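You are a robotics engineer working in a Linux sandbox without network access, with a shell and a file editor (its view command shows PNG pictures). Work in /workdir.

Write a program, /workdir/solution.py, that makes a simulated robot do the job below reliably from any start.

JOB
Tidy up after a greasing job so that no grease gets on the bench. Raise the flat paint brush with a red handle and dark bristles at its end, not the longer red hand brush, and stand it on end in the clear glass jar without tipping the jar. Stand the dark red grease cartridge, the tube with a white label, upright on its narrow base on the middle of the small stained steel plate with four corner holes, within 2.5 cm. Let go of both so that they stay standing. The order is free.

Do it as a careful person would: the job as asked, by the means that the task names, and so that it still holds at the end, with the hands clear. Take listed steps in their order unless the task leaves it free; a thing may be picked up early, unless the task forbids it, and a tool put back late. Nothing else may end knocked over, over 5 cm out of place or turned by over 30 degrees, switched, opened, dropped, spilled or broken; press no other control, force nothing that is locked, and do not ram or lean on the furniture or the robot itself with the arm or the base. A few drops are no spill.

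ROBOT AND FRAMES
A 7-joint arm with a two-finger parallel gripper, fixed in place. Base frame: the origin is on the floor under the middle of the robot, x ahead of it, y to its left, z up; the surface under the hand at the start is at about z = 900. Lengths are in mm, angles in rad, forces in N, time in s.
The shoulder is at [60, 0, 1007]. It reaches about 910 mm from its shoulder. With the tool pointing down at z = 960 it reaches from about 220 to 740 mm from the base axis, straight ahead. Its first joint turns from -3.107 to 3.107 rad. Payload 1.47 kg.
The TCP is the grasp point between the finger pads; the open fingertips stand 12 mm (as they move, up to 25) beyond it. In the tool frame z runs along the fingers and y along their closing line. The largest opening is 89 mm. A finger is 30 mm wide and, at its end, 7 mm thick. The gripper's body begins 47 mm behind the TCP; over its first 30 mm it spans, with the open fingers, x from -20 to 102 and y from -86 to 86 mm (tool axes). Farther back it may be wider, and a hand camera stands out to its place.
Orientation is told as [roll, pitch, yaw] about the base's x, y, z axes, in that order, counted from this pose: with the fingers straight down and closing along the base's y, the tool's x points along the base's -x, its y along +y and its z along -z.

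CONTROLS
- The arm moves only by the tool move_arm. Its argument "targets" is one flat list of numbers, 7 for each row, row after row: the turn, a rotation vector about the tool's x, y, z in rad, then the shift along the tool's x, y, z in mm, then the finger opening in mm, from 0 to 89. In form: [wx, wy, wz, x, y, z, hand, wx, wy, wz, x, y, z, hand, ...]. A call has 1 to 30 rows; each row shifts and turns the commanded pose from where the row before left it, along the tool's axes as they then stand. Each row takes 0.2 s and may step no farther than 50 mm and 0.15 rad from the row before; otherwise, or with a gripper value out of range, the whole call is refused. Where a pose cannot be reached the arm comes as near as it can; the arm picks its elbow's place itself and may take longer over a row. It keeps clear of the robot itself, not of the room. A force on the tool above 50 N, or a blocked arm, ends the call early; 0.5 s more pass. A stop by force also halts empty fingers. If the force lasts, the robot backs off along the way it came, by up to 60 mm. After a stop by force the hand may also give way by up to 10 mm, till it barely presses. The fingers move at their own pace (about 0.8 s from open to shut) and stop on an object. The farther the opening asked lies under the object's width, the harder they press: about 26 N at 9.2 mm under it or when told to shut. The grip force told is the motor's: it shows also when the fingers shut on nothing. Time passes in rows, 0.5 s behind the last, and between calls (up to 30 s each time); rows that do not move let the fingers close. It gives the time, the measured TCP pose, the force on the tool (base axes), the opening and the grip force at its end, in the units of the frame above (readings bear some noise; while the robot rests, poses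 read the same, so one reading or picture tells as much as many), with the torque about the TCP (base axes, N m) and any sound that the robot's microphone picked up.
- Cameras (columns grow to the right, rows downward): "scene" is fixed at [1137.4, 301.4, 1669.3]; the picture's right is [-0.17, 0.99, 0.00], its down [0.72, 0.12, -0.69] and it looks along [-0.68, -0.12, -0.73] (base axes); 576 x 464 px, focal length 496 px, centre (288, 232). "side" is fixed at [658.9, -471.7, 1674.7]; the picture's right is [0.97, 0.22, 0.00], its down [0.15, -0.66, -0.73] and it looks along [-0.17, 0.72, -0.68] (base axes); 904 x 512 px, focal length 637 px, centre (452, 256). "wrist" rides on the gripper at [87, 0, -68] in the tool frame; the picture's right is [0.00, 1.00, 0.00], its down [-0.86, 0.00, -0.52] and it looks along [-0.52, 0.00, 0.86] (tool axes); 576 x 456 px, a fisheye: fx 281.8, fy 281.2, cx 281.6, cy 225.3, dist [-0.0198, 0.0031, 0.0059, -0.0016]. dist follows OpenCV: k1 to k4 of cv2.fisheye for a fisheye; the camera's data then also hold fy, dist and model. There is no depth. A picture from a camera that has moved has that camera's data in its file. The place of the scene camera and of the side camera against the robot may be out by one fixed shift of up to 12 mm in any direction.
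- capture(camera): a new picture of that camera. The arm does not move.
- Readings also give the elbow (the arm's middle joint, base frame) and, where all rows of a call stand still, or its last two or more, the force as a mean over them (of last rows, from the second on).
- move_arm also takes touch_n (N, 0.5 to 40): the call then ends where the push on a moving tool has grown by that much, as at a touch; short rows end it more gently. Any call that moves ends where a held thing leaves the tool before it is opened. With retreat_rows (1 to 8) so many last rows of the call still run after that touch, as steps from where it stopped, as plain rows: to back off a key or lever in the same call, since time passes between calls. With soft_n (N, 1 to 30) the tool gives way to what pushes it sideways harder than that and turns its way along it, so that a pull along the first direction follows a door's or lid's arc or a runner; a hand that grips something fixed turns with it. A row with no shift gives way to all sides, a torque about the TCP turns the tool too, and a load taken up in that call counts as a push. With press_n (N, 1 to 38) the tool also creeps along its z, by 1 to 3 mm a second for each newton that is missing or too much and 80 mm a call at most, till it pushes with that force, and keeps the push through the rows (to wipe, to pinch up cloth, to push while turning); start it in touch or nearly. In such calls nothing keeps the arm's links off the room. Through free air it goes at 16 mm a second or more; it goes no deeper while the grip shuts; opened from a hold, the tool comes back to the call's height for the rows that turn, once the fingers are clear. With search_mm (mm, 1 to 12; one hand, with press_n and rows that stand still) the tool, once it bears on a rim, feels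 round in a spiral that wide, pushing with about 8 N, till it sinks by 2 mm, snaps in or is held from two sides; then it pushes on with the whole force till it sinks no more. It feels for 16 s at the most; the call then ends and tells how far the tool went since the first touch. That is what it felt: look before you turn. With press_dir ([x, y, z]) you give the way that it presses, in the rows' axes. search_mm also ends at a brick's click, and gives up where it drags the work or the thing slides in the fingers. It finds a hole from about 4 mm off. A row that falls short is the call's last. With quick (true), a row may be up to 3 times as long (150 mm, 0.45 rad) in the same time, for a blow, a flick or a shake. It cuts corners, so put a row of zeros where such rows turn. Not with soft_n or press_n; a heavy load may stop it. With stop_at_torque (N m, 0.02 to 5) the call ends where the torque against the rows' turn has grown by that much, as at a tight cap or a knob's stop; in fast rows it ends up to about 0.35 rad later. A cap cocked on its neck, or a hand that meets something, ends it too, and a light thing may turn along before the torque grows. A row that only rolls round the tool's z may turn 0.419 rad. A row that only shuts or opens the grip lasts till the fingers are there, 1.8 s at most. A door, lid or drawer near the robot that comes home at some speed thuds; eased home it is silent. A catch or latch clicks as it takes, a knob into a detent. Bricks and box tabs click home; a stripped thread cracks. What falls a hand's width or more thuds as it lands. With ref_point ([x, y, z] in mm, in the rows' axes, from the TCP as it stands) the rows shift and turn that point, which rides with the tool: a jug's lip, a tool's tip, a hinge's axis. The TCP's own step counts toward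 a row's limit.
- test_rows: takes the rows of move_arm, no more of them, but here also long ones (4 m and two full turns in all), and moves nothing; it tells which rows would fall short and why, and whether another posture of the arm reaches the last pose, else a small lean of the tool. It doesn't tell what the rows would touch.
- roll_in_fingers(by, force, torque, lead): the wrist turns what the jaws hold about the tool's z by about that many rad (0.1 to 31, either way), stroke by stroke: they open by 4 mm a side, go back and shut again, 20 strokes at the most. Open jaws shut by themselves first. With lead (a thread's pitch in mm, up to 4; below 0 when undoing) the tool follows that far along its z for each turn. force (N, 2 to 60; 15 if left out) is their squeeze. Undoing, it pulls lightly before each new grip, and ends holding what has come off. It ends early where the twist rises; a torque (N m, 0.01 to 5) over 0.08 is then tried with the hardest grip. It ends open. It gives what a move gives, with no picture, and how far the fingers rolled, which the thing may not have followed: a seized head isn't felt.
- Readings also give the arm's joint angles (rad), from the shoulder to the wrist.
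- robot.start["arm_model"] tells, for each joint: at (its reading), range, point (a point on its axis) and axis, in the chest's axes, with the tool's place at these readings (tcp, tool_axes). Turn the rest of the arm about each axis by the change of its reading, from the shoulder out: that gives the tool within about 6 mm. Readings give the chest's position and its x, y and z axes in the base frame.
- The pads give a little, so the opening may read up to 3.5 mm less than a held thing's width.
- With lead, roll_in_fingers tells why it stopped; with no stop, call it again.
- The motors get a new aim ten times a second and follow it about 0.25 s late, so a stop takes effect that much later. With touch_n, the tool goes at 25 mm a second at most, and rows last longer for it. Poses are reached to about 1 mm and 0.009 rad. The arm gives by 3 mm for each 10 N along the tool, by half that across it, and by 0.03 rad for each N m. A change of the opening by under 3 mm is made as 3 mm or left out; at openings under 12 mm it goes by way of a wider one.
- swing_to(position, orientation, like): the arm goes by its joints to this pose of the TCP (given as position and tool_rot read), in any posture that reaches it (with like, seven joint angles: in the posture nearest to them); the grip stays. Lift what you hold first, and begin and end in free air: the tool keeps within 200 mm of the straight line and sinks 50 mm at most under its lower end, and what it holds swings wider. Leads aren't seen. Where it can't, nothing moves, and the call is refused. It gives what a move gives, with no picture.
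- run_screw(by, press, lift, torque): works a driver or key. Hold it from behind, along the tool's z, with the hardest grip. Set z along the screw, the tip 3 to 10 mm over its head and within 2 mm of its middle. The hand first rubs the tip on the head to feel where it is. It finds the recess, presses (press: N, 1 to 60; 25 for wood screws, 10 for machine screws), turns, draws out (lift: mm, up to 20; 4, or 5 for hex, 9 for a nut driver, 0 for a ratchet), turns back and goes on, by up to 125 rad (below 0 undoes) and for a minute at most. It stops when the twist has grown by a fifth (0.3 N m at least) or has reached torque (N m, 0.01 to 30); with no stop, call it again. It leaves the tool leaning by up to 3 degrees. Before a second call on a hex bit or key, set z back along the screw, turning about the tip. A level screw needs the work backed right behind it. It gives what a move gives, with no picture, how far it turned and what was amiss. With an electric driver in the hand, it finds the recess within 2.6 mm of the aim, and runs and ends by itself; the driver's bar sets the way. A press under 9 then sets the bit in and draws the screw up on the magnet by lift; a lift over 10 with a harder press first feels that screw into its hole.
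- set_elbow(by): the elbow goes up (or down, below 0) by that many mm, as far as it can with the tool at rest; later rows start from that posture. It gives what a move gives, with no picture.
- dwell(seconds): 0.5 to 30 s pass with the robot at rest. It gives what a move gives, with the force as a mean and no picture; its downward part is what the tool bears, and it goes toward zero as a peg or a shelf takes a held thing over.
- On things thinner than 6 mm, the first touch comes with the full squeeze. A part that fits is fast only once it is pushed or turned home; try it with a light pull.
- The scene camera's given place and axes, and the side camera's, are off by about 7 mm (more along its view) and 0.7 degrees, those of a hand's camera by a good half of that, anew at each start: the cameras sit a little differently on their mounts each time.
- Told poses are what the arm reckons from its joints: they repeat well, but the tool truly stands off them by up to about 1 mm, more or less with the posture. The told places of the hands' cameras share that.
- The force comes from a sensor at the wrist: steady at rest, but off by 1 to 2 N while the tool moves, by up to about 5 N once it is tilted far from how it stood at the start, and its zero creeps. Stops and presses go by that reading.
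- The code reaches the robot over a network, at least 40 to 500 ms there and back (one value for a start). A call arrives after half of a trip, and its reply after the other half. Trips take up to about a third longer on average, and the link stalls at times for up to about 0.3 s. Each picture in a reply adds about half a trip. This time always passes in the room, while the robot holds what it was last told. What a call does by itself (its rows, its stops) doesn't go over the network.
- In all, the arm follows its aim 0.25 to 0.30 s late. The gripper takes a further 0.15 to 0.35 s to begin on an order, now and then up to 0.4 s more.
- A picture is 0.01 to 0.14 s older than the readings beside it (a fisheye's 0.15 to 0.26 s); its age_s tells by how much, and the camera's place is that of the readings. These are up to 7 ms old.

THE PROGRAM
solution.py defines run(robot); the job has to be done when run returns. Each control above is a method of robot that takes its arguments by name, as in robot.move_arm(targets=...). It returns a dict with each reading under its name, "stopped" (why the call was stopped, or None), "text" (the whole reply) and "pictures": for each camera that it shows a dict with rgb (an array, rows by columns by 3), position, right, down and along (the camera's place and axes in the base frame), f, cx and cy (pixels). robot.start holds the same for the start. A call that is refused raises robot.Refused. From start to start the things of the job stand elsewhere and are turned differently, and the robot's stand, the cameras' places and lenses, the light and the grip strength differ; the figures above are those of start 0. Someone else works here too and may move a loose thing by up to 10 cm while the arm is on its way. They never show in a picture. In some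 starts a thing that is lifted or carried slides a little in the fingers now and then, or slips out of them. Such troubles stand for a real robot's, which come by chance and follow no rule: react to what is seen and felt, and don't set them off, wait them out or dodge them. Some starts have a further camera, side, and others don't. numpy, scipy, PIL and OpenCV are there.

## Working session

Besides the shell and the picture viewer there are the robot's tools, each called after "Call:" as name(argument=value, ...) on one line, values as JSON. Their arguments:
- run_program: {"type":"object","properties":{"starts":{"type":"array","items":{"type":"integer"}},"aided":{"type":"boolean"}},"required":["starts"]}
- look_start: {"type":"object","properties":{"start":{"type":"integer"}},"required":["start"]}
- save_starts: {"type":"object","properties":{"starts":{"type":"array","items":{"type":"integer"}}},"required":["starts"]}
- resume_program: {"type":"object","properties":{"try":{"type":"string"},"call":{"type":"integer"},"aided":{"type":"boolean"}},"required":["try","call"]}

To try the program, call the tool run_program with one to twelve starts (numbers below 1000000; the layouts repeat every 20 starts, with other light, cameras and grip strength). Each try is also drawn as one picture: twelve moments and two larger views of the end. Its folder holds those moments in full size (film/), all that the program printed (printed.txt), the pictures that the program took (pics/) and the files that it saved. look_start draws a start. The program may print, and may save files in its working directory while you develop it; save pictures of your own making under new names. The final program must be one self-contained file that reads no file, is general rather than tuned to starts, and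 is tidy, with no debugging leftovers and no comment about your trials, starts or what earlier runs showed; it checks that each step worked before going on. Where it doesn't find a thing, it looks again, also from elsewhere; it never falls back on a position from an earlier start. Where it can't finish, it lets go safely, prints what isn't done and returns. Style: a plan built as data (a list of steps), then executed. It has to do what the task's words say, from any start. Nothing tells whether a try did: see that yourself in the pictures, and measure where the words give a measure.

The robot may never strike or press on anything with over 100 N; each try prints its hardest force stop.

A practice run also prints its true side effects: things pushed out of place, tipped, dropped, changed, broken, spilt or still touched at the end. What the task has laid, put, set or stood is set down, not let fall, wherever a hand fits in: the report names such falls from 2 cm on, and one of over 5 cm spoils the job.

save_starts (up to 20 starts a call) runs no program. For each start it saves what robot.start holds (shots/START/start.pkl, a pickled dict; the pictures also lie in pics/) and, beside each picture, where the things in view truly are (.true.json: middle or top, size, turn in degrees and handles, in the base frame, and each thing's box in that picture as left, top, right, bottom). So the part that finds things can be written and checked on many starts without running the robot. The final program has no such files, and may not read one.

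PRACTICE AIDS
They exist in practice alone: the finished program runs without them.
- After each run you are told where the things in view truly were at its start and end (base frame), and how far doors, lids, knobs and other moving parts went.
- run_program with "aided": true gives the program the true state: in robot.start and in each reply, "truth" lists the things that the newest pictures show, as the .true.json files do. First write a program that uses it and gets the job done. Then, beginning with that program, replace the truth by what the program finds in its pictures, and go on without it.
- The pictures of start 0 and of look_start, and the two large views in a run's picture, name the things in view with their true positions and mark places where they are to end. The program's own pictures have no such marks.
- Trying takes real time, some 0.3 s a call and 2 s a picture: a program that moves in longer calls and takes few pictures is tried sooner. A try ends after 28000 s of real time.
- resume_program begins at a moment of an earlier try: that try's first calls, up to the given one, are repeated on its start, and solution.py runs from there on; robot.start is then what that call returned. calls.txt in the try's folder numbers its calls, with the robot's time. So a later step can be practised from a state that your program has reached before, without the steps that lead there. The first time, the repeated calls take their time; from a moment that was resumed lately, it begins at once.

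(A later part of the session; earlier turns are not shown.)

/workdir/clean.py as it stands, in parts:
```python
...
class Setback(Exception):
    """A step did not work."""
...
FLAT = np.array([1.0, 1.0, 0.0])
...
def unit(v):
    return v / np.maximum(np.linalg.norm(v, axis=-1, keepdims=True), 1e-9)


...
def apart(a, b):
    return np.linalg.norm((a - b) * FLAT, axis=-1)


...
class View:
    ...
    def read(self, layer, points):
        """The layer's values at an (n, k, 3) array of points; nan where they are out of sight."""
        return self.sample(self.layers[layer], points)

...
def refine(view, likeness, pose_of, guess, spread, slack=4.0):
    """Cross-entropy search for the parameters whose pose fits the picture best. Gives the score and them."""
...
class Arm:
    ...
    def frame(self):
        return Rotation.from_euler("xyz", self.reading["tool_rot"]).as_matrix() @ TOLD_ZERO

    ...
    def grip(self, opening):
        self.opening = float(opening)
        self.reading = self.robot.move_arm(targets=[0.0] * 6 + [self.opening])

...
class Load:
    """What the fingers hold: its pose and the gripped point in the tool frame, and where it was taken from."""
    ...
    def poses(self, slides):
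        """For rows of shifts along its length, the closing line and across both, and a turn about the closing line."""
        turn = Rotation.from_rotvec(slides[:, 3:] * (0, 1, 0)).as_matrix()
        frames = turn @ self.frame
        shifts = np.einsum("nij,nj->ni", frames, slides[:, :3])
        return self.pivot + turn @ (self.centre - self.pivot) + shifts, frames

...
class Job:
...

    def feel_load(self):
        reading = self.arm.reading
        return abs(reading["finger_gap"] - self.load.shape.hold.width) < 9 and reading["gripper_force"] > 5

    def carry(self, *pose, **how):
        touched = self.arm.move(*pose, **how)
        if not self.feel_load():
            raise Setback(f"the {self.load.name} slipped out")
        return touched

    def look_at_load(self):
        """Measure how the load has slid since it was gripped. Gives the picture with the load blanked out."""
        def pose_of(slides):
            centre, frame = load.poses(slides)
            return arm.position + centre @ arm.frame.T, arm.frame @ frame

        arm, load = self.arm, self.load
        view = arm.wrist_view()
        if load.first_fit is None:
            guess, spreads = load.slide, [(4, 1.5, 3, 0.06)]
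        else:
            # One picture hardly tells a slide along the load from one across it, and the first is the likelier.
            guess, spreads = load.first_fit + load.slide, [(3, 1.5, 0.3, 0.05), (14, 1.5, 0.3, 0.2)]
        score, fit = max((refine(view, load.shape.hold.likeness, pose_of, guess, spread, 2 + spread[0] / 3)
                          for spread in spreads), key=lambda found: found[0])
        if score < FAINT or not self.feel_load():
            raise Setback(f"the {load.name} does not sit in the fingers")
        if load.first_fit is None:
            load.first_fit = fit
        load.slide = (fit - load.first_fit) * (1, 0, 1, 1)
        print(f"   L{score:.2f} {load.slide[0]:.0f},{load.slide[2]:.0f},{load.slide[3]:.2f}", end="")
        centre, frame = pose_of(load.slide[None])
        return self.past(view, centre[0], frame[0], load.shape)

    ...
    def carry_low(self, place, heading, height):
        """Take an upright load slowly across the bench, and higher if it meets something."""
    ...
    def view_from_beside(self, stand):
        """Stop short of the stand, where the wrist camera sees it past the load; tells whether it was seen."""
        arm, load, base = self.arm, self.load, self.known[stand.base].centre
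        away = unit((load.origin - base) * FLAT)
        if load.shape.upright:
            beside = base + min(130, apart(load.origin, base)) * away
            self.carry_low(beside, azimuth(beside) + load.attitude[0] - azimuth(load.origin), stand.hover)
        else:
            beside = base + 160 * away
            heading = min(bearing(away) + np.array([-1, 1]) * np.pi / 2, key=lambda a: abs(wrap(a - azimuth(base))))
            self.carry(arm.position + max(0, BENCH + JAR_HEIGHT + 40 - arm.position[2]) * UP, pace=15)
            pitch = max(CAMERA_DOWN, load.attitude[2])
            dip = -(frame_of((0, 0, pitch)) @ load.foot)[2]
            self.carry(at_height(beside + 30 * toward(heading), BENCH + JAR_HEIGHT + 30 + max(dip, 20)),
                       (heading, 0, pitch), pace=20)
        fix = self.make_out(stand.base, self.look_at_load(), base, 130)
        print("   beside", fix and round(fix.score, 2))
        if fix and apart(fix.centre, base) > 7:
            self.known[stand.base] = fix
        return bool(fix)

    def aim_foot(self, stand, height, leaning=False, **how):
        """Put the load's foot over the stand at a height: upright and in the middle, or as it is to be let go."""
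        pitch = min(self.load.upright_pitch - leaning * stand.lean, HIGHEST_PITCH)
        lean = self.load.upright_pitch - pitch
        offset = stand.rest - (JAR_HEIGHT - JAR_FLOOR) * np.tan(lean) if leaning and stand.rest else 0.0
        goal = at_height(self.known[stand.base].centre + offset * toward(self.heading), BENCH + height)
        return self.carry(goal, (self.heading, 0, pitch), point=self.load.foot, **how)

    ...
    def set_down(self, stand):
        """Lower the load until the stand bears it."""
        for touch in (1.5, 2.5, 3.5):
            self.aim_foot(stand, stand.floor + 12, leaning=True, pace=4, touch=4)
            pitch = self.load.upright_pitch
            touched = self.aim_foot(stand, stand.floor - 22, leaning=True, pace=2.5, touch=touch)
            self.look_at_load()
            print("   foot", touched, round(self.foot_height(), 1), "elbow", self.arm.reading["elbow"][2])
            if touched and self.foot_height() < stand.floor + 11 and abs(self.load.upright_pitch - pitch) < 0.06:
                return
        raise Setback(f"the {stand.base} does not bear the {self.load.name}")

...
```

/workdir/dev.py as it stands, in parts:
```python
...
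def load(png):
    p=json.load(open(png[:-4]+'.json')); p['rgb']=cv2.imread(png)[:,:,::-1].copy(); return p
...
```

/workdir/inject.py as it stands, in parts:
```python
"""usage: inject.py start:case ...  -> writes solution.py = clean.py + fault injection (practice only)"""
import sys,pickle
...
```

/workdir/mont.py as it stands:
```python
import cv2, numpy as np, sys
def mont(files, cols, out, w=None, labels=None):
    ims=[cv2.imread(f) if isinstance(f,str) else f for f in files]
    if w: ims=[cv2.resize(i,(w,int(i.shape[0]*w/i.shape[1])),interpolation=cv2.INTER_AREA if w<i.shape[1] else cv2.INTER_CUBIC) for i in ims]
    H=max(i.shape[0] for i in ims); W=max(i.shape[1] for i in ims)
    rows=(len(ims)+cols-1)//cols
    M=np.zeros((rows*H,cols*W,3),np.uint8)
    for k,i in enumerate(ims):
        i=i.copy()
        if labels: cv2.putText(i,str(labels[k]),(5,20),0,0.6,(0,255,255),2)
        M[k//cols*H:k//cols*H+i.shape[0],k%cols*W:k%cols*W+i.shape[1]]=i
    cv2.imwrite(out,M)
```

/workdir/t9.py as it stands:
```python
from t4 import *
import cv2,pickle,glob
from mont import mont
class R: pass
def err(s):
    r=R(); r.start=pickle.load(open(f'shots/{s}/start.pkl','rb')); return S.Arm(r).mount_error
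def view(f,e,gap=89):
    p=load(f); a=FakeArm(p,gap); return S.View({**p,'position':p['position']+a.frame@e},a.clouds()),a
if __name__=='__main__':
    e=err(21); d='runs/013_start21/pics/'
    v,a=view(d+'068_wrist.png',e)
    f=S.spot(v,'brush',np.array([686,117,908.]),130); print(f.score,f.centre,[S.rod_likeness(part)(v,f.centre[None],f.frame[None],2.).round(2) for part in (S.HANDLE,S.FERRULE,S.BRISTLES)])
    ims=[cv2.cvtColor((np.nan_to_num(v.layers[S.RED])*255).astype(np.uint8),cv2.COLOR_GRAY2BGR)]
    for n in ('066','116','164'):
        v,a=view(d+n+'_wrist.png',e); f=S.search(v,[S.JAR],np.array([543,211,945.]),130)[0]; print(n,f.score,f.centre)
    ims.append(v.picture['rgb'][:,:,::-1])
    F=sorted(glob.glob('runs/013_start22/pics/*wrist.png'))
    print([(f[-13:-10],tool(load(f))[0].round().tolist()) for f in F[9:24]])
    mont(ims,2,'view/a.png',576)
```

View /workdir/view/a.png

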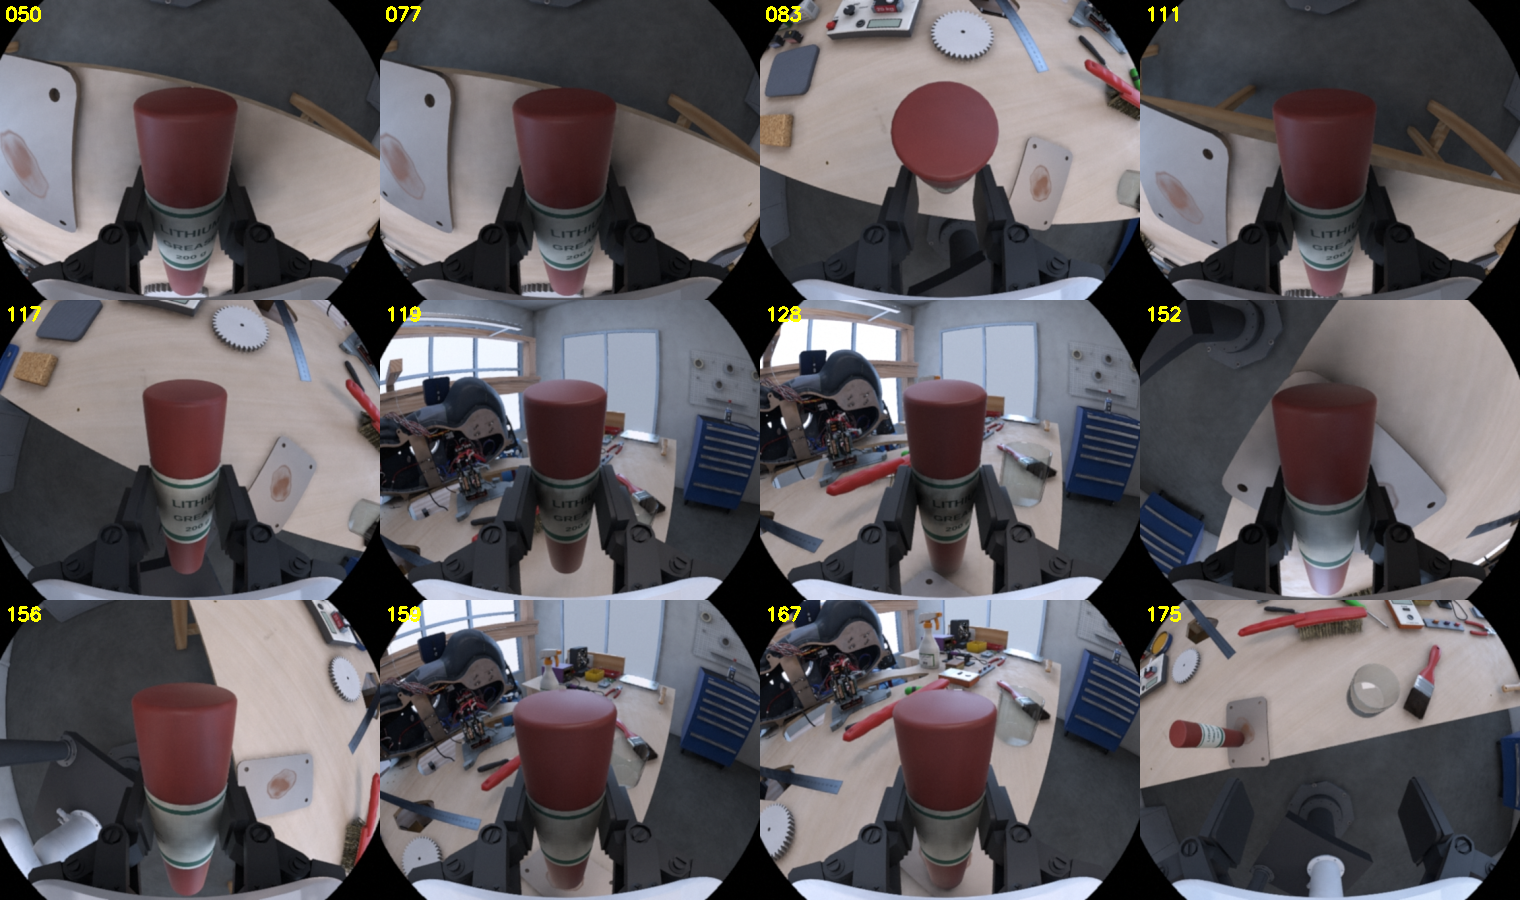

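```bash
cd /workdir && cat > t12.py <<'E'
from t9 import *
e=err(21); d='runs/014_start21/pics/'
def mk():
    ln=np.array([1.,0,0]); fr=np.column_stack([ln,(0,1,0),np.cross(ln,(0,1,0))]); pv=np.array([0,0,4.])
    return S.Load('c',S.LYING_CARTRIDGE,pv-35*ln,fr,pv,None,None,np.zeros(4))
for seq in (('111','117','119','128'),('152','156','159','167'),('077','083')):
  for spreads in ([(3,1.5,.3,.05),(14,1.5,.3,.2)],[(3,1.5,3,.05),(12,1.5,8,.2)],[(3,1.5,3,.05),(12,1.5,8,.2),(3,1.5,10,.05),(3,1.5,3,.4)]):
    L=mk(); g=np.zeros(4); o=''
    for n in seq:
        v,arm=view(d+n+'_wrist.png',e,37)
        def pose_of(sl):
            c,f=L.poses(sl); return arm.position+c@arm.frame.T, arm.frame@f
        s,g=max((S.refine(v,S.cartridge_likeness,pose_of,g,sp,2+max(sp[:3])/3) for sp in spreads),key=lambda x:x[0]); o+=f" | {n} {s:.2f} {g[0]:.0f} {g[2]:.0f} {g[3]:.2f}"
    print(len(spreads),spreads[0][2],o)
E
python3 t12.py
```

```text
2 0.3  | 111 0.65 -3 1 0.00 | 117 0.48 1 1 -0.51 | 119 0.54 -4 0 -0.43 | 128 0.53 -2 -0 -0.45
2 3  | 111 0.66 -3 1 -0.00 | 117 0.86 -5 21 0.06 | 119 0.57 -10 22 0.09 | 128 0.55 -14 23 0.12
4 3  | 111 0.66 -3 1 -0.00 | 117 0.87 -5 21 0.06 | 119 0.57 -11 22 0.09 | 128 0.55 -13 22 0.12
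2 0.3  | 152 0.62 -1 0 -0.06 | 156 0.67 3 0 0.02 | 159 0.65 -0 1 0.08 | 167 0.67 2 1 0.07
2 3  | 152 0.62 -1 -0 -0.06 | 156 0.69 -2 3 -0.00 | 159 0.66 -3 3 0.06 | 167 0.66 -5 4 0.05
4 3  | 152 0.62 -1 -0 -0.06 | 156 0.69 -2 3 -0.00 | 159 0.67 -5 4 0.06 | 167 0.66 -6 5 0.05
2 0.3  | 077 0.69 -3 1 0.01 | 083 0.37 1 1 -0.70
2 3  | 077 0.67 -3 1 0.00 | 083 0.40 -12 -24 -0.61
4 3  | 077 0.67 -3 1 0.00 | 083 0.40 -12 -24 -0.61
```

```bash
cd /workdir && python3 - <<'E'
s=open('clean.py').read()
def rep(a,b):
    global s
    assert s.count(a)==1,(s.count(a),a)
    s=s.replace(a,b)
rep('''        if load.first_fit is None:
            guess, spreads = load.slide, [(4, 1.5, 3, 0.06)]
        else:
            # One picture hardly tells a slide along the load from one across it, and the first is the likelier.
            guess, spreads = load.first_fit + load.slide, [(3, 1.5, 0.3, 0.05), (14, 1.5, 0.3, 0.2)]
''','''        if load.first_fit is None:
            guess, spreads = load.slide, [(4, 1.5, 3, 0.06)]
        else:
            # One picture hardly tells a slide along a load from one across it; what hangs upright slides along.
            sideways = 0.3 if load.shape.upright else 3.0
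            guess, spreads = load.first_fit + load.slide, [(3, 1.5, sideways, 0.05), (14, 1.5, 2.5 * sideways, 0.2)]
''')
rep('''        away = unit((load.origin - base) * FLAT)
        if load.shape.upright:
            beside = base + min(130, apart(load.origin, base)) * away
            self.carry_low(''','''        away = unit((load.origin - base) * FLAT)
        beside = base + min(130 if load.shape.upright else 160, apart(load.origin, base)) * away
        if load.shape.upright:
            self.carry_low(''')
rep("            beside = base + 160 * away\n","")
rep('''        lean = self.load.upright_pitch - pitch
''','''        lean = self.load.upright_pitch - pitch
        if lean > stand.lean + 0.1:
            raise Setback(f"the {self.load.name} has turned too far in the fingers")
''')
open('clean.py','w').write(s); open('solution.py','w').write(s)
E
python3 -c "import solution"
```

```text
(no output)
```

Call:
run_program(starts=[60,61,62,63,64,66,68,71])

```text
start 60: the program ran to its end; ended at 170 s after 66 calls; force stops 0; side effects: none; picture: runs/015_start60/film.png
truly, at the start (base frame, mm): paint brush middle [739.0, 15.0, 908.0], turned -107.0 degrees; brush jar middle [556.0, 231.0, 945.0], turned -72.0 degrees; grease cartridge middle [462.0, 446.0, 995.0], turned -124.0 degrees; steel plate middle [361.0, 357.0, 902.0], turned -148.0 degrees; hand brush middle [578.0, 451.0, 939.0], turned -45.0 degrees
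truly, at the end (base frame, mm): paint brush middle [559.0, 258.0, 1014.0], turned -88.0 degrees; brush jar middle [559.0, 233.0, 945.0], turned -69.0 degrees; grease cartridge middle [362.0, 358.0, 1000.0], turned -122.0 degrees; steel plate middle [361.0, 357.0, 902.0], turned -148.0 degrees; test key middle [770.0, 261.0, 930.0], slid to -0.0 (shut 0.0, open 2.0)
truly, parts that move: test key slides from 0 (shut) to 2 (open) mm: -0 at the start, -0 to -0 on the way, -0 at the end; flux remover bottle trigger turns from 0 (shut) to 20 (open) degrees: -0 at the start, -0 to -0 on the way, -0 at the end; brass insert slides from 0 (shut) to 6 (open) mm: 0 at the start, 0 to 0 on the way, 0 at the end
the cartridge is at [465. 448. 995.] (match 0.79)
the plate is at [364. 361. 905.] (match 0.79)
   L0.68 0,0,0.00   L0.70 -1,-2,0.00   beside None
   L0.73 -3,-3,0.01   L0.73 -4,-4,0.02   foot True 0.8 elbow 1299.9
the cartridge stands 4 mm from the middle of the plate (0.81 0.78)
the jar is at [559. 235. 945.] (match 0.94)
the brush is at [744.  19. 908.] (match 0.71)
   L0.68 0,0,0.00   L0.70 0,-0,0.01   beside 0.88
   L0.65 1,0,0.00   L0.67 1,0,0.01   L0.66 1,0,-0.00   foot True 8.4 elbow 1271.1
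   in jar 0.88 11
the brush stands in the jar
the cartridge stands 5 mm from the middle of the plate (0.82 0.77)
   in jar 0.88 11
the brush stands in the jar
both stand as they should

start 61: the program ran to its end; ended at 159 s after 67 calls; force stops 0; side effects: none; picture: runs/015_start61/film.png
truly, at the start (base frame, mm): paint brush middle [683.0, 115.0, 908.0], turned -176.0 degrees; brush jar middle [543.0, 211.0, 945.0], turned -10.0 degrees; grease cartridge middle [254.0, 465.0, 995.0], turned 160.0 degrees; steel plate middle [346.0, 388.0, 902.0], turned 37.0 degrees
truly, at the end (base frame, mm): paint brush middle [540.0, 237.0, 1014.0], turned -90.0 degrees; brush jar middle [540.0, 212.0, 945.0], turned -13.0 degrees; grease cartridge middle [347.0, 387.0, 1000.0], turned 146.0 degrees; steel plate middle [346.0, 388.0, 902.0], turned 37.0 degrees
truly, parts that move: servo horn turns from -70 (shut) to 70 (open) degrees: 22 at the start, 22 to 22 on the way, 22 at the end; sweep key slides from 0 (shut) to 2 (open) mm: -0 at the start, -0 to -0 on the way, -0 at the end; servo dial turns from 0 (shut) to 120 (open) degrees: 0 at the start, 0 to 0 on the way, 0 at the end; servo tester switch slides from 0 (shut) to 10 (open) mm: 0 at the start, 0 to 0 on the way, 0 at the end; test key slides from 0 (shut) to 2 (open) mm: -0 at the start, -0 to -0 on the way, -0 at the end; flux remover bottle trigger turns from 0 (shut) to 20 (open) degrees: -0 at the start, -0 to -0 on the way, -0 at the end
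the cartridge is at [252. 463. 995.] (match 0.81)
the plate is at [346. 390. 905.] (match 0.77)
   L0.66 0,0,0.00   L0.68 -1,-0,0.00   beside 0.91
   L0.70 -2,-1,0.01   L0.71 -2,-2,0.01   foot True 2.9 elbow 1298.0
the cartridge stands 2 mm from the middle of the plate (0.87 0.79)
the jar is at [540. 212. 945.] (match 0.99)
the brush is at [683. 115. 908.] (match 0.79)
   L0.68 0,0,0.00   L0.70 1,-1,-0.01   beside 0.78
   L0.67 1,-2,-0.04   L0.66 2,-1,-0.02   L0.69 1,-1,-0.02   foot True 4.6 elbow 1283.1
   in jar 0.9 10
the brush stands in the jar
the cartridge stands 2 mm from the middle of the plate (0.89 0.78)
   in jar 0.9 10
the brush stands in the jar
both stand as they should

start 62: the program ran to its end; ended at 177 s after 68 calls; force stops 0; side effects: none; picture: runs/015_start62/film.png
truly, at the start (base frame, mm): paint brush middle [655.0, 111.0, 908.0], turned 157.0 degrees; brush jar middle [450.0, 180.0, 945.0], turned 74.0 degrees; grease cartridge middle [244.0, 402.0, 995.0], turned 62.0 degrees; steel plate middle [254.0, 522.0, 902.0], turned 131.0 degrees
truly, at the end (base frame, mm): paint brush middle [453.0, 210.0, 1014.0], turned -89.0 degrees; brush jar middle [453.0, 184.0, 945.0], turned 73.0 degrees; grease cartridge middle [254.0, 523.0, 1000.0], turned 67.0 degrees; steel plate middle [254.0, 522.0, 902.0], turned 131.0 degrees
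truly, parts that move: servo horn turns from -70 (shut) to 70 (open) degrees: 22 at the start, 22 to 22 on the way, 22 at the end; sweep key slides from 0 (shut) to 2 (open) mm: -0 at the start, -0 to -0 on the way, -0 at the end; servo dial turns from 0 (shut) to 120 (open) degrees: 0 at the start, 0 to 0 on the way, 0 at the end; servo tester switch slides from 0 (shut) to 10 (open) mm: 0 at the start, 0 to 0 on the way, 0 at the end; supply switch slides from 0 (shut) to 10 (open) mm: -0 at the start, -0 to -0 on the way, -0 at the end; test key slides from 0 (shut) to 2 (open) mm: -0 at the start, -0 to -0 on the way, -0 at the end; flux remover bottle trigger turns from 0 (shut) to 20 (open) degrees: -0 at the start, -0 to -0 on the way, -0 at the end
the cartridge is at [244. 404. 995.] (match 0.79)
the plate is at [256. 524. 905.] (match 0.76)
   L0.64 0,0,0.00   L0.66 1,1,-0.01   beside 0.76
   L0.69 0,1,-0.01   L0.68 1,2,-0.02   foot True 6.8 elbow 1271.2
the cartridge stands 4 mm from the middle of the plate (0.85 0.57)
the jar is at [453. 184. 945.] (match 0.81)
the brush is at [657. 113. 908.] (match 0.75)
   L0.70 0,0,0.00   L0.64 1,-1,-0.00   beside 0.81
   L0.66 1,-1,-0.03   L0.61 2,0,0.01   L0.65 1,-1,-0.03   foot True 9.0 elbow 1302.1
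   in jar 0.94 13
the brush stands in the jar
the cartridge stands 3 mm from the middle of the plate (0.85 0.60)
   in jar 0.95 12
the brush stands in the jar
both stand as they should

start 63: the program ran to its end; ended at 209 s after 87 calls; force stops 0; side effects: none; picture: runs/015_start63/film.png
truly, at the start (base frame, mm): paint brush middle [698.0, 47.0, 908.0], turned -41.0 degrees; brush jar middle [571.0, 288.0, 945.0], turned 75.0 degrees; grease cartridge middle [243.0, 540.0, 995.0], turned -161.0 degrees; steel plate middle [368.0, 354.0, 902.0], turned 152.0 degrees; hand brush middle [579.0, 451.0, 939.0], turned -45.0 degrees; screwdriver middle [621.0, 518.0, 906.0], turned -74.0 degrees
truly, at the end (base frame, mm): paint brush middle [570.0, 311.0, 1014.0], turned 95.0 degrees; brush jar middle [572.0, 291.0, 945.0], turned 80.0 degrees; grease cartridge middle [365.0, 354.0, 1000.0], turned 177.0 degrees; steel plate middle [368.0, 354.0, 902.0], turned 152.0 degrees; test key middle [770.0, 261.0, 930.0], slid to -0.0 (shut 0.0, open 2.0); hand brush middle [579.0, 451.0, 939.0], turned -45.0 degrees; fuse tester middle [792.0, 283.0, 916.0], turned -45.0 degrees; spare fuse middle [838.0, 194.0, 918.0], turned -45.0 degrees; spare fuse middle [870.0, 163.0, 918.0], turned -45.0 degrees
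truly, parts that move: servo horn turns from -70 (shut) to 70 (open) degrees: 22 at the start, 22 to 22 on the way, 22 at the end; sweep key slides from 0 (shut) to 2 (open) mm: -0 at the start, -0 to -0 on the way, -0 at the end; servo dial turns from 0 (shut) to 120 (open) degrees: 0 at the start, 0 to 0 on the way, 0 at the end; servo tester switch slides from 0 (shut) to 10 (open) mm: 0 at the start, 0 to 0 on the way, 0 at the end; test key slides from 0 (shut) to 2 (open) mm: -0 at the start, -0 to -0 on the way, -0 at the end; flux remover bottle trigger turns from 0 (shut) to 20 (open) degrees: -0 at the start, -0 to -0 on the way, -0 at the end
the cartridge is at [243. 542. 995.] (match 0.83)
the plate is at [367. 357. 905.] (match 0.75)
   L0.68 0,0,0.00   L0.68 -1,-0,-0.00   beside 0.89
   L0.71 -2,-1,0.01   L0.70 -2,-1,0.01   foot True 3.2 elbow 1300.9
the cartridge stands 7 mm from the middle of the plate (0.85 0.67)
the jar is at [572. 290. 945.] (match 0.98)
the brush is at [700.  50. 908.] (match 0.76)
   L0.65 0,0,0.00setback: stopped in row 5: the held thing left the tool; the commanded pose is now the measured one
the jar is at [572. 289. 945.] (match 0.98)
the brush is at [695.  53. 908.] (match 0.79)
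   L0.66 0,0,0.00   L0.70 5,-3,0.01   beside 0.8
   L0.68 5,-1,-0.02   L0.67 6,-2,-0.02   L0.67 5,-1,-0.02   foot True 4.2 elbow 1259.0
   in jar 0.82 19
the brush stands in the jar
the cartridge stands 6 mm from the middle of the plate (0.87 0.69)
   in jar 0.83 18
the brush stands in the jar
both stand as they should

start 64: the program ran to its end; ended at 189 s after 69 calls; force stops 0; side effects: none; picture: runs/015_start64/film.png
truly, at the start (base frame, mm): paint brush middle [640.0, 38.0, 908.0], turned -76.0 degrees; brush jar middle [480.0, 220.0, 945.0], turned 53.0 degrees; grease cartridge middle [104.0, 557.0, 995.0], turned -24.0 degrees; steel plate middle [255.0, 401.0, 902.0], turned -121.0 degrees
truly, at the end (base frame, mm): paint brush middle [477.0, 248.0, 1014.0], turned -87.0 degrees; brush jar middle [479.0, 222.0, 945.0], turned 54.0 degrees; grease cartridge middle [258.0, 401.0, 1000.0], turned -46.0 degrees; steel plate middle [255.0, 401.0, 902.0], turned -121.0 degrees; test key middle [735.0, 226.0, 930.0], slid to -0.0 (shut 0.0, open 2.0); hand brush middle [543.0, 416.0, 939.0], turned -45.0 degrees
truly, parts that move: servo horn turns from -70 (shut) to 70 (open) degrees: 22 at the start, 22 to 22 on the way, 22 at the end; sweep key slides from 0 (shut) to 2 (open) mm: -0 at the start, -0 to -0 on the way, -0 at the end; servo tester switch slides from 0 (shut) to 10 (open) mm: 0 at the start, 0 to 0 on the way, 0 at the end; servo dial turns from 0 (shut) to 120 (open) degrees: 0 at the start, 0 to 0 on the way, 0 at the end; voltage dial turns from 0 (shut) to 120 (open) degrees: 0 at the start, 0 to 0 on the way, 0 at the end; test key slides from 0 (shut) to 2 (open) mm: -0 at the start, -0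 to -0 on the way, -0 at the end; flux remover bottle trigger turns from 0 (shut) to 20 (open) degrees: -0 at the start, -0 to -0 on the way, -0 at the end
the cartridge is at [103. 558. 995.] (match 0.85)
the plate is at [256. 403. 905.] (match 0.80)
   L0.68 0,0,0.00   L0.69 -0,0,-0.00   beside 0.82
   L0.71 -2,-2,0.01   L0.71 -3,-2,0.02   foot True 2.3 elbow 1303.0
the cartridge stands 3 mm from the middle of the plate (0.88 0.72)
the jar is at [480. 223. 945.] (match 0.95)
the brush is at [641.  41. 908.] (match 0.77)
   L0.62 0,0,0.00   L0.70 1,-0,-0.00   beside 0.89
   L0.65 2,-1,0.05   L0.65 2,-1,0.06   L0.67 2,-3,0.02   foot True 7.0 elbow 1297.1
   in jar 0.9 11
the brush stands in the jar
the cartridge stands 1 mm from the middle of the plate (0.88 0.73)
   in jar 0.89 12
the brush stands in the jar
both stand as they should

start 66: the program ran to its end; ended at 183 s after 76 calls; force stops 0; side effects: none; picture: runs/015_start66/film.png
truly, at the start (base frame, mm): paint brush middle [713.0, -53.0, 908.0], turned -90.0 degrees; brush jar middle [606.0, 93.0, 945.0], turned 88.0 degrees; grease cartridge middle [238.0, 446.0, 995.0], turned -172.0 degrees; steel plate middle [322.0, 266.0, 902.0], turned -167.0 degrees; hand brush middle [543.0, 345.0, 939.0], turned -45.0 degrees
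truly, at the end (base frame, mm): paint brush middle [612.0, 117.0, 1014.0], turned -101.0 degrees; brush jar middle [607.0, 94.0, 945.0], turned 90.0 degrees; grease cartridge middle [324.0, 263.0, 1000.0], turned 165.0 degrees; steel plate middle [322.0, 266.0, 902.0], turned -167.0 degrees; test key middle [735.0, 155.0, 930.0], slid to -0.0 (shut 0.0, open 2.0); spare fuse middle [803.0, 89.0, 918.0], turned -45.0 degrees; fuse tester middle [757.0, 177.0, 916.0], turned -45.0 degrees; spare fuse middle [834.0, 57.0, 918.0], turned -45.0 degrees
truly, parts that move: servo horn turns from -70 (shut) to 70 (open) degrees: 22 at the start, 22 to 22 on the way, 22 at the end; sweep key slides from 0 (shut) to 2 (open) mm: -0 at the start, -0 to -0 on the way, -0 at the end; servo dial turns from 0 (shut) to 120 (open) degrees: 0 at the start, 0 to 0 on the way, 0 at the end; servo tester switch slides from 0 (shut) to 10 (open) mm: 0 at the start, 0 to 0 on the way, 0 at the end; test key slides from 0 (shut) to 2 (open) mm: -0 at the start, -0 to -0 on the way, -0 at the end; flux remover bottle trigger turns from 0 (shut) to 20 (open) degrees: -0 at the start, -0 to -0 on the way, -0 at the end; brass insert slides from 0 (shut) to 6 (open) mm: 0 at the start, 0 to 0 on the way, 0 at the end
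the cartridge is at [238. 445. 995.] (match 0.81)
the plate is at [325. 265. 905.] (match 0.80)
   L0.62 0,0,0.00   L0.66 0,0,-0.00   beside 0.7
   L0.71 -0,-1,0.01   L0.71 -1,-1,0.01   foot True 4.3 elbow 1293.9
the cartridge stands 3 mm from the middle of the plate (0.87 0.68)
the jar is at [604.  95. 945.] (match 0.97)
the brush is at [713. -52. 908.] (match 0.82)
the brush is not between the fingers
   L0.63 0,0,0.00   L0.69 1,-1,-0.01   beside 0.97
   L0.66 3,-2,-0.04   L0.68 2,-2,-0.04   L0.63 1,-1,-0.02   foot True 6.9 elbow 1271.1
   in jar 0.93 13
the brush stands in the jar
the cartridge stands 3 mm from the middle of the plate (0.88 0.72)
   in jar 0.93 13
the brush stands in the jar
both stand as they should

start 68: the program ran to its end; ended at 331 s after 126 calls; force stops 0; side effects: none; picture: runs/015_start68/film.png
truly, at the start (base frame, mm): paint brush middle [622.0, 167.0, 908.0], turned -28.0 degrees; brush jar middle [471.0, 304.0, 945.0], turned -90.0 degrees; grease cartridge middle [180.0, 763.0, 995.0], turned 80.0 degrees; steel plate middle [283.0, 486.0, 902.0], turned 36.0 degrees
truly, at the end (base frame, mm): paint brush middle [466.0, 330.0, 1014.0], turned -77.0 degrees; brush jar middle [472.0, 307.0, 945.0], turned -92.0 degrees; grease cartridge middle [284.0, 487.0, 1000.0], turned 64.0 degrees; steel plate middle [283.0, 486.0, 902.0], turned 36.0 degrees; test key middle [735.0, 296.0, 930.0], slid to -0.0 (shut 0.0, open 2.0); hand brush middle [543.0, 486.0, 939.0], turned -45.0 degrees
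truly, parts that move: servo horn turns from -70 (shut) to 70 (open) degrees: 22 at the start, 22 to 22 on the way, 22 at the end; sweep key slides from 0 (shut) to 2 (open) mm: -0 at the start, -0 to -0 on the way, -0 at the end; servo dial turns from 0 (shut) to 120 (open) degrees: 0 at the start, 0 to 0 on the way, 0 at the end; servo tester switch slides from 0 (shut) to 10 (open) mm: 0 at the start, 0 to 0 on the way, 0 at the end; output key slides from 0 (shut) to 2 (open) mm: -0 at the start, -0 to -0 on the way, -0 at the end; supply switch slides from 0 (shut) to 10 (open) mm: -0 at the start, -0 to -0 on the way, -0 at the end; voltage dial turns from 0 (shut) to 120 (open) degrees: 0 at the start, 0 to 0 on the way, 0 at the end; test key slides from 0 (shut) to 2 (open) mm: -0 at the start, -0 to -0 on the way, -0 at the end
the cartridge is at [181. 763. 995.] (match 0.82)
the plate is at [284. 486. 905.] (match 0.77)
   L0.69 0,0,0.00   L0.68 -0,-1,-0.00   beside None
setback: the cartridge slipped out
the cartridge is at [286. 488. 995.] (match 0.84)
the plate is at [284. 486. 905.] (match 0.77)
   L0.70 0,0,0.00   L0.71 -2,-2,0.01   beside 0.67
   L0.71 -4,-3,0.02   L0.71 -4,-3,0.01   foot True -3.9 elbow 1279.1
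the cartridge stands 3 mm from the middle of the plate (0.86 0.77)
the jar is at [472. 306. 945.] (match 0.99)
the brush is at [623. 167. 908.] (match 0.80)
the brush is not between the fingers
   L0.67 0,0,0.00setback: stopped in row 6: the held thing left the tool; the commanded pose is now the measured one
the jar is at [472. 305. 945.] (match 0.99)
the brush is at [662. 131. 908.] (match 0.82)
   L0.67 0,0,0.00   L0.70 0,-1,-0.01   beside 0.95
   L0.70 3,-2,-0.02   L0.66 1,-2,-0.02   L0.67 2,-2,-0.02   foot True 6.3 elbow 1285.9
   in jar 0.95 16
the brush stands in the jar
the cartridge stands 4 mm from the middle of the plate (0.85 0.74)
   in jar 0.94 16
the brush stands in the jar
both stand as they should

start 71: the program ran to its end; ended at 191 s after 68 calls; force stops 0; side effects: none; picture: runs/015_start71/film.png
truly, at the start (base frame, mm): paint brush middle [660.0, 155.0, 908.0], turned -15.0 degrees; brush jar middle [498.0, 229.0, 945.0], turned -134.0 degrees; grease cartridge middle [212.0, 693.0, 995.0], turned -72.0 degrees; steel plate middle [267.0, 523.0, 902.0], turned -5.0 degrees
truly, at the end (base frame, mm): paint brush middle [502.0, 255.0, 1014.0], turned -85.0 degrees; brush jar middle [503.0, 231.0, 945.0], turned -129.0 degrees; grease cartridge middle [271.0, 533.0, 1000.0], turned -81.0 degrees; steel plate middle [267.0, 523.0, 902.0], turned -5.0 degrees
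truly, parts that move: servo horn turns from -70 (shut) to 70 (open) degrees: 22 at the start, 22 to 22 on the way, 22 at the end; sweep key slides from 0 (shut) to 2 (open) mm: -0 at the start, -0 to -0 on the way, -0 at the end; servo dial turns from 0 (shut) to 120 (open) degrees: 0 at the start, 0 to 0 on the way, 0 at the end; servo tester switch slides from 0 (shut) to 10 (open) mm: 0 at the start, 0 to 0 on the way, 0 at the end; output key slides from 0 (shut) to 2 (open) mm: -0 at the start, -0 to -0 on the way, -0 at the end; supply switch slides from 0 (shut) to 10 (open) mm: -0 at the start, -0 to -0 on the way, -0 at the end; voltage dial turns from 0 (shut) to 120 (open) degrees: 0 at the start, 0 to 0 on the way, 0 at the end; test key slides from 0 (shut) to 2 (open) mm: -0 at the start, -0 to -0 on the way, -0 at the end
the cartridge is at [212. 695. 995.] (match 0.86)
the plate is at [270. 528. 905.] (match 0.72)
   L0.68 0,0,0.00   L0.71 -2,-1,0.00   beside 0.72
   L0.68 -1,-2,0.03   L0.68 -1,-2,0.02   foot True 4.1 elbow 1295.0
the cartridge stands 15 mm from the middle of the plate (0.82 0.72)
the jar is at [503. 230. 945.] (match 0.91)
the brush is at [662. 154. 908.] (match 0.82)
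   L0.68 0,0,0.00   L0.68 -2,-1,-0.05   beside 0.56
   L0.64 1,-1,-0.06   L0.65 1,-1,-0.07   L0.64 0,-2,-0.10   foot True 8.1 elbow 1264.9
   in jar 0.95 14
the brush stands in the jar
the cartridge stands 12 mm from the middle of the plate (0.83 0.69)
   in jar 0.94 14
the brush stands in the jar
both stand as they should
```

```bash
cd /workdir && sed -n 1,32p runs/015_start68/calls.txt | tr '\n' ';'; python3 -c "
from mont import mont
import glob
F=sorted(glob.glob('runs/015_start68/pics/*wrist.png'))[3:11]
mont(F,4,'view/a.png',380,labels=[f[-13:-10] for f in F])
"
```

```text
1 27.2 s move_arm;2 27.6 s capture;3 31.6 s move_arm;4 32.0 s capture;5 40.6 s move_arm;6 42.6 s move_arm;7 43.0 s capture;8 48.1 s move_arm;9 51.8 s move_arm;10 52.3 s capture;11 55.3 s move_arm;12 55.6 s capture;13 57.8 s move_arm;14 58.9 s move_arm;15 65.8 s move_arm;16 68.2 s move_arm;17 68.5 s capture;18 72.1 s move_arm;19 79.0 s move_arm;20 80.3 s move_arm;21 81.7 s move_arm;22 83.4 s move_arm;23 85.5 s move_arm;24 87.0 s move_arm;25 88.1 s move_arm;26 95.0 s move_arm;27 96.7 s move_arm;28 97.1 s capture;29 99.1 s capture;30 99.7 s capture;31 109.1 s move_arm;32 109.5 s capture;
```

View /workdir/view/a.png

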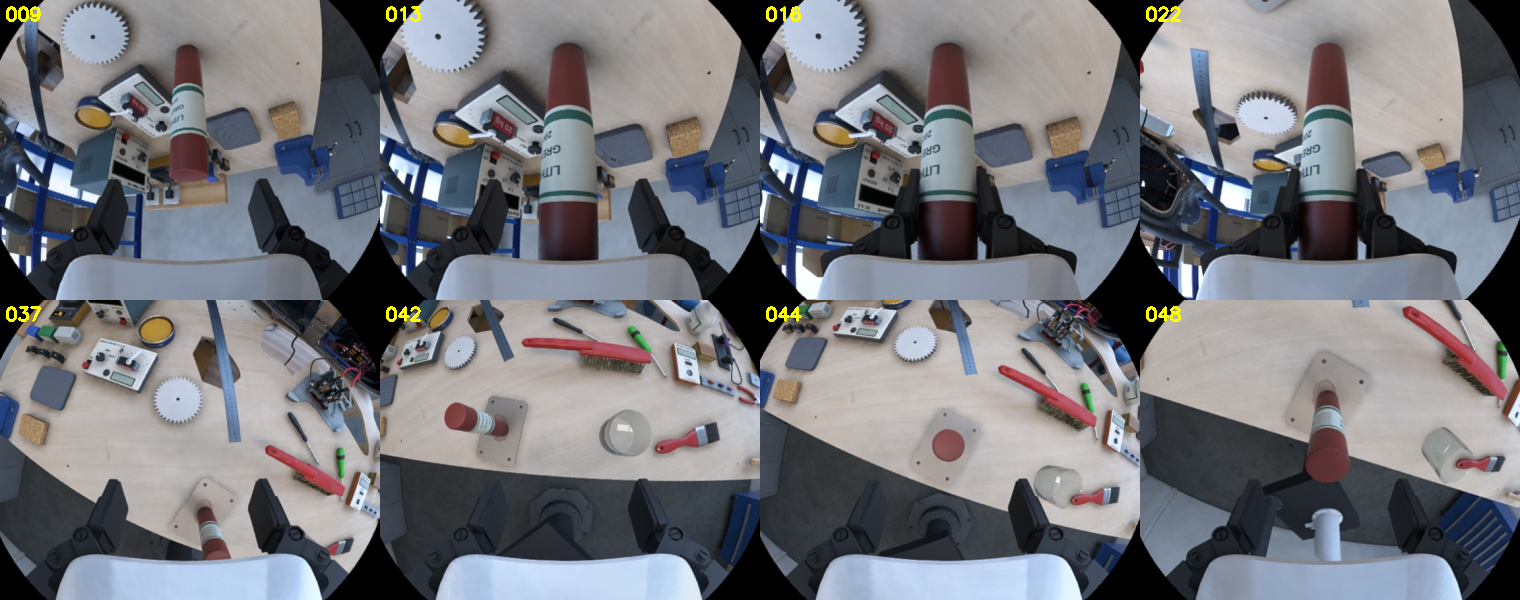

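View /workdir/runs/015_start68/film.png

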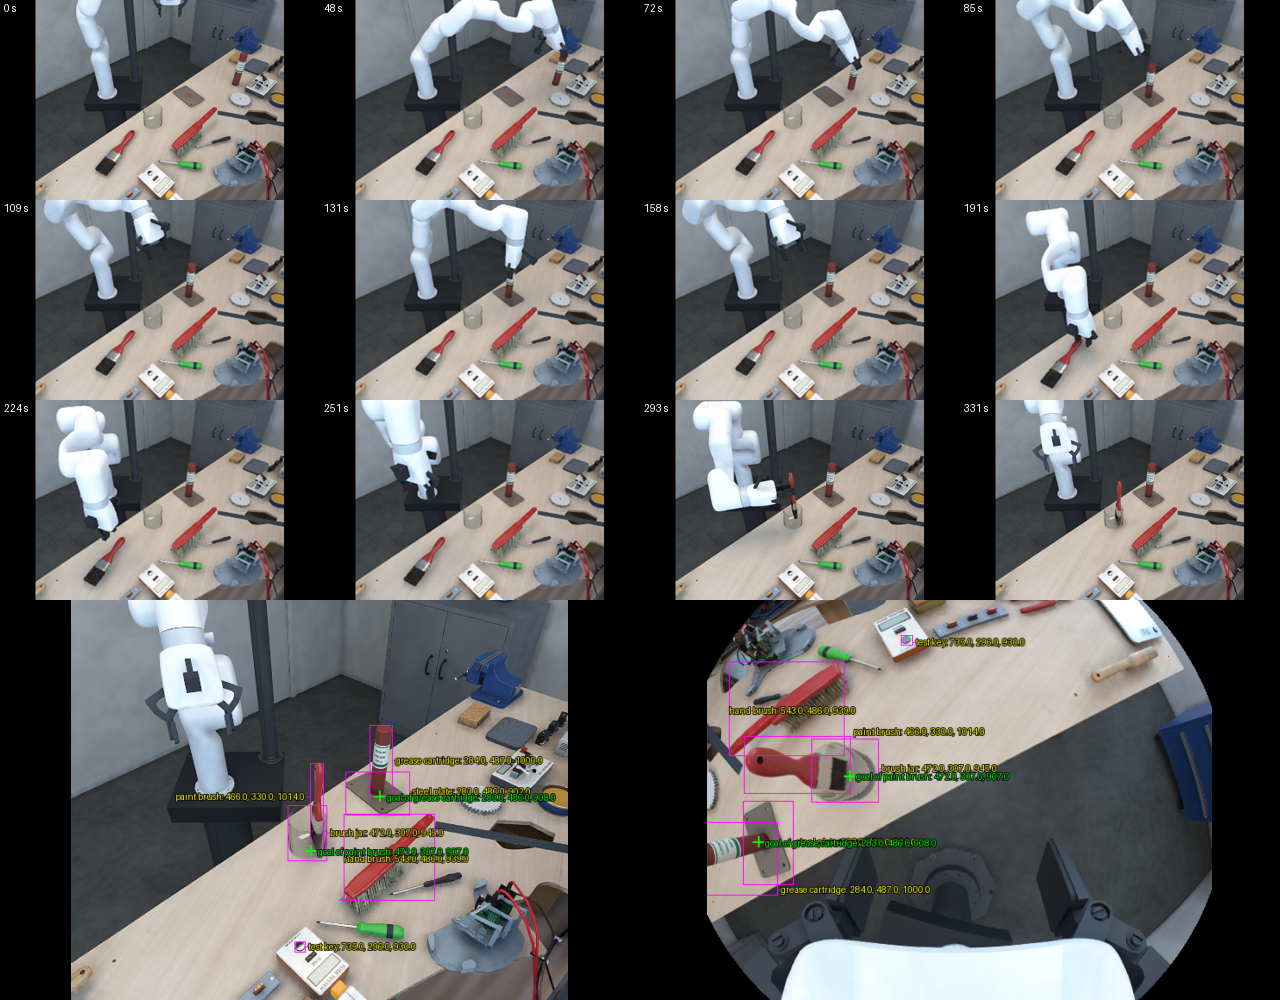

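```bash
cd /workdir && cat > solution.py <<'E'
def run(robot):
    print(robot.start['text'][:700])
    for i in range(3):
        r=robot.dwell(seconds=0.5); print(r['finger_gap'],r['gripper_force'],r['ft_force'])
    r=robot.move_arm(targets=[0]*7); print(r['finger_gap'],r['gripper_force'],r['ft_force'],r['stopped'])
    robot.capture(camera='wrist')
E
```

```text
(no output)
```

Call:
resume_program(try="015_start68", call=20)

```text
start 68: the program ran to its end; ended at 86 s after 5 calls; force stops 0; side effects: grease tube is still touched; picture: runs/016_start68/film.png
truly, at the start (base frame, mm): paint brush middle [622.0, 167.0, 908.0], turned -28.0 degrees; brush jar middle [471.0, 304.0, 945.0], turned -90.0 degrees; grease cartridge middle [180.0, 763.0, 995.0], turned 80.0 degrees; steel plate middle [283.0, 486.0, 902.0], turned 36.0 degrees
truly, at the end (base frame, mm): paint brush middle [622.0, 167.0, 908.0], turned -28.0 degrees; brush jar middle [471.0, 304.0, 945.0], turned -90.0 degrees; grease cartridge middle [284.0, 487.0, 1011.0], turned 64.0 degrees; steel plate middle [283.0, 486.0, 902.0], turned 36.0 degrees; hand brush middle [543.0, 486.0, 939.0], turned -45.0 degrees; drive gear middle [322.0, 746.0, 907.0], turned -45.0 degrees; screwdriver middle [586.0, 553.0, 906.0], turned -74.0 degrees; servo horn middle [261.0, 858.0, 958.0], turned to 22.0 degrees (shut -70.0, open 70.0); sweep key middle [192.0, 868.0, 934.0], slid to -0.0 (shut 0.0, open 2.0); side plug middle [650.0, 668.0, 946.0], turned -45.0 degrees; left board plug middle [672.0, 665.0, 1004.0], turned -45.0 degrees; servo tester middle [223.0, 887.0, 927.0], turned -45.0 degrees; right board plug middle [689.0, 636.0, 1001.0], turned -45.0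 degrees; screwdriver middle [687.0, 407.0, 910.0], turned -100.0 degrees; steel rule middle [474.0, 854.0, 901.0], turned -106.0 degrees
truly, parts that move: servo horn turns from -70 (shut) to 70 (open) degrees: 22 at the start, 22 to 22 on the way, 22 at the end; sweep key slides from 0 (shut) to 2 (open) mm: -0 at the start, -0 to -0 on the way, -0 at the end; servo dial turns from 0 (shut) to 120 (open) degrees: 0 at the start, 0 to 0 on the way, 0 at the end; servo tester switch slides from 0 (shut) to 10 (open) mm: 0 at the start, 0 to 0 on the way, 0 at the end; output key slides from 0 (shut) to 2 (open) mm: -0 at the start, -0 to -0 on the way, -0 at the end; supply switch slides from 0 (shut) to 10 (open) mm: -0 at the start, -0 to -0 on the way, -0 at the end; voltage dial turns from 0 (shut) to 120 (open) degrees: 0 at the start, 0 to 0 on the way, 0 at the end
t: 80.3
position: [283.1, 486.1, 1074.1]
tool_rot: [0.007, -0.56, 1.567]
ft_force: [-0.8, 0.1, -1.9]
wrist_torque: [0.0, -0.1, -0.06]
finger_gap: 36.5
gripper_force: 24.8
joint angles: [1.539, -0.18, -0.45, 2.105, 0.279, 0.721, 2.482]
elbow: [83.1, -7.2, 1303.9]
joints allow a turn about the tool's z of: [0.524, -6.283]
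chest position: [-0.1, -0.0, 1006.9]
chest axes: [[1.0, 0.0, 0.0], [0.0, 1.0, 0.0], [0.0, 0.0, 1.0]]
36.5 25.0 [-0.5, 0.1, -1.7]
36.5 24.5 [-0.9, -0.3, -2.0]
36.5 24.8 [-0.7, 0.0, -2.1]
36.5 24.8 [-0.7, -0.2, -1.8] None
```

```bash
cd /workdir && python3 - <<'E'
s=open('clean.py').read()
def rep(a,b):
    global s
    assert s.count(a)==1,(s.count(a),a)
    s=s.replace(a,b)
rep('''    def feel_load(self):
        reading = self.arm.reading
        return abs(reading["finger_gap"] - self.load.shape.hold.width) < 9 and reading["gripper_force"] > 5
''','''    def feel_load(self):
        """Whether the fingers squeeze the load; where they seem not to, they are shut once more."""
        def squeezing():
            reading = self.arm.reading
            return abs(reading["finger_gap"] - self.load.shape.hold.width) < 9 and reading["gripper_force"] > 5

        if not squeezing():
            print("   G", self.arm.reading["finger_gap"], self.arm.reading["gripper_force"], end="")
            self.arm.grip(0)
            print("   G", self.arm.reading["finger_gap"], self.arm.reading["gripper_force"])
        return squeezing()
''')
rep("sideways = 0.3 if load.shape.upright else 3.0","sideways = 0.0 if load.shape.upright else 3.0")
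rep('''            pitch = self.load.upright_pitch
            touched =''','''            pitch = self.load.upright_pitch
            f0 = self.arm.reading["ft_force"][2]
            touched =''')
rep('''"elbow", self.arm.reading["elbow"][2])''','''"F", f0, self.arm.reading["ft_force"][2])''')
open('clean.py','w').write(s); open('solution.py','w').write(s)
E
python3 -c "import solution"
```

```text
(no output)
```

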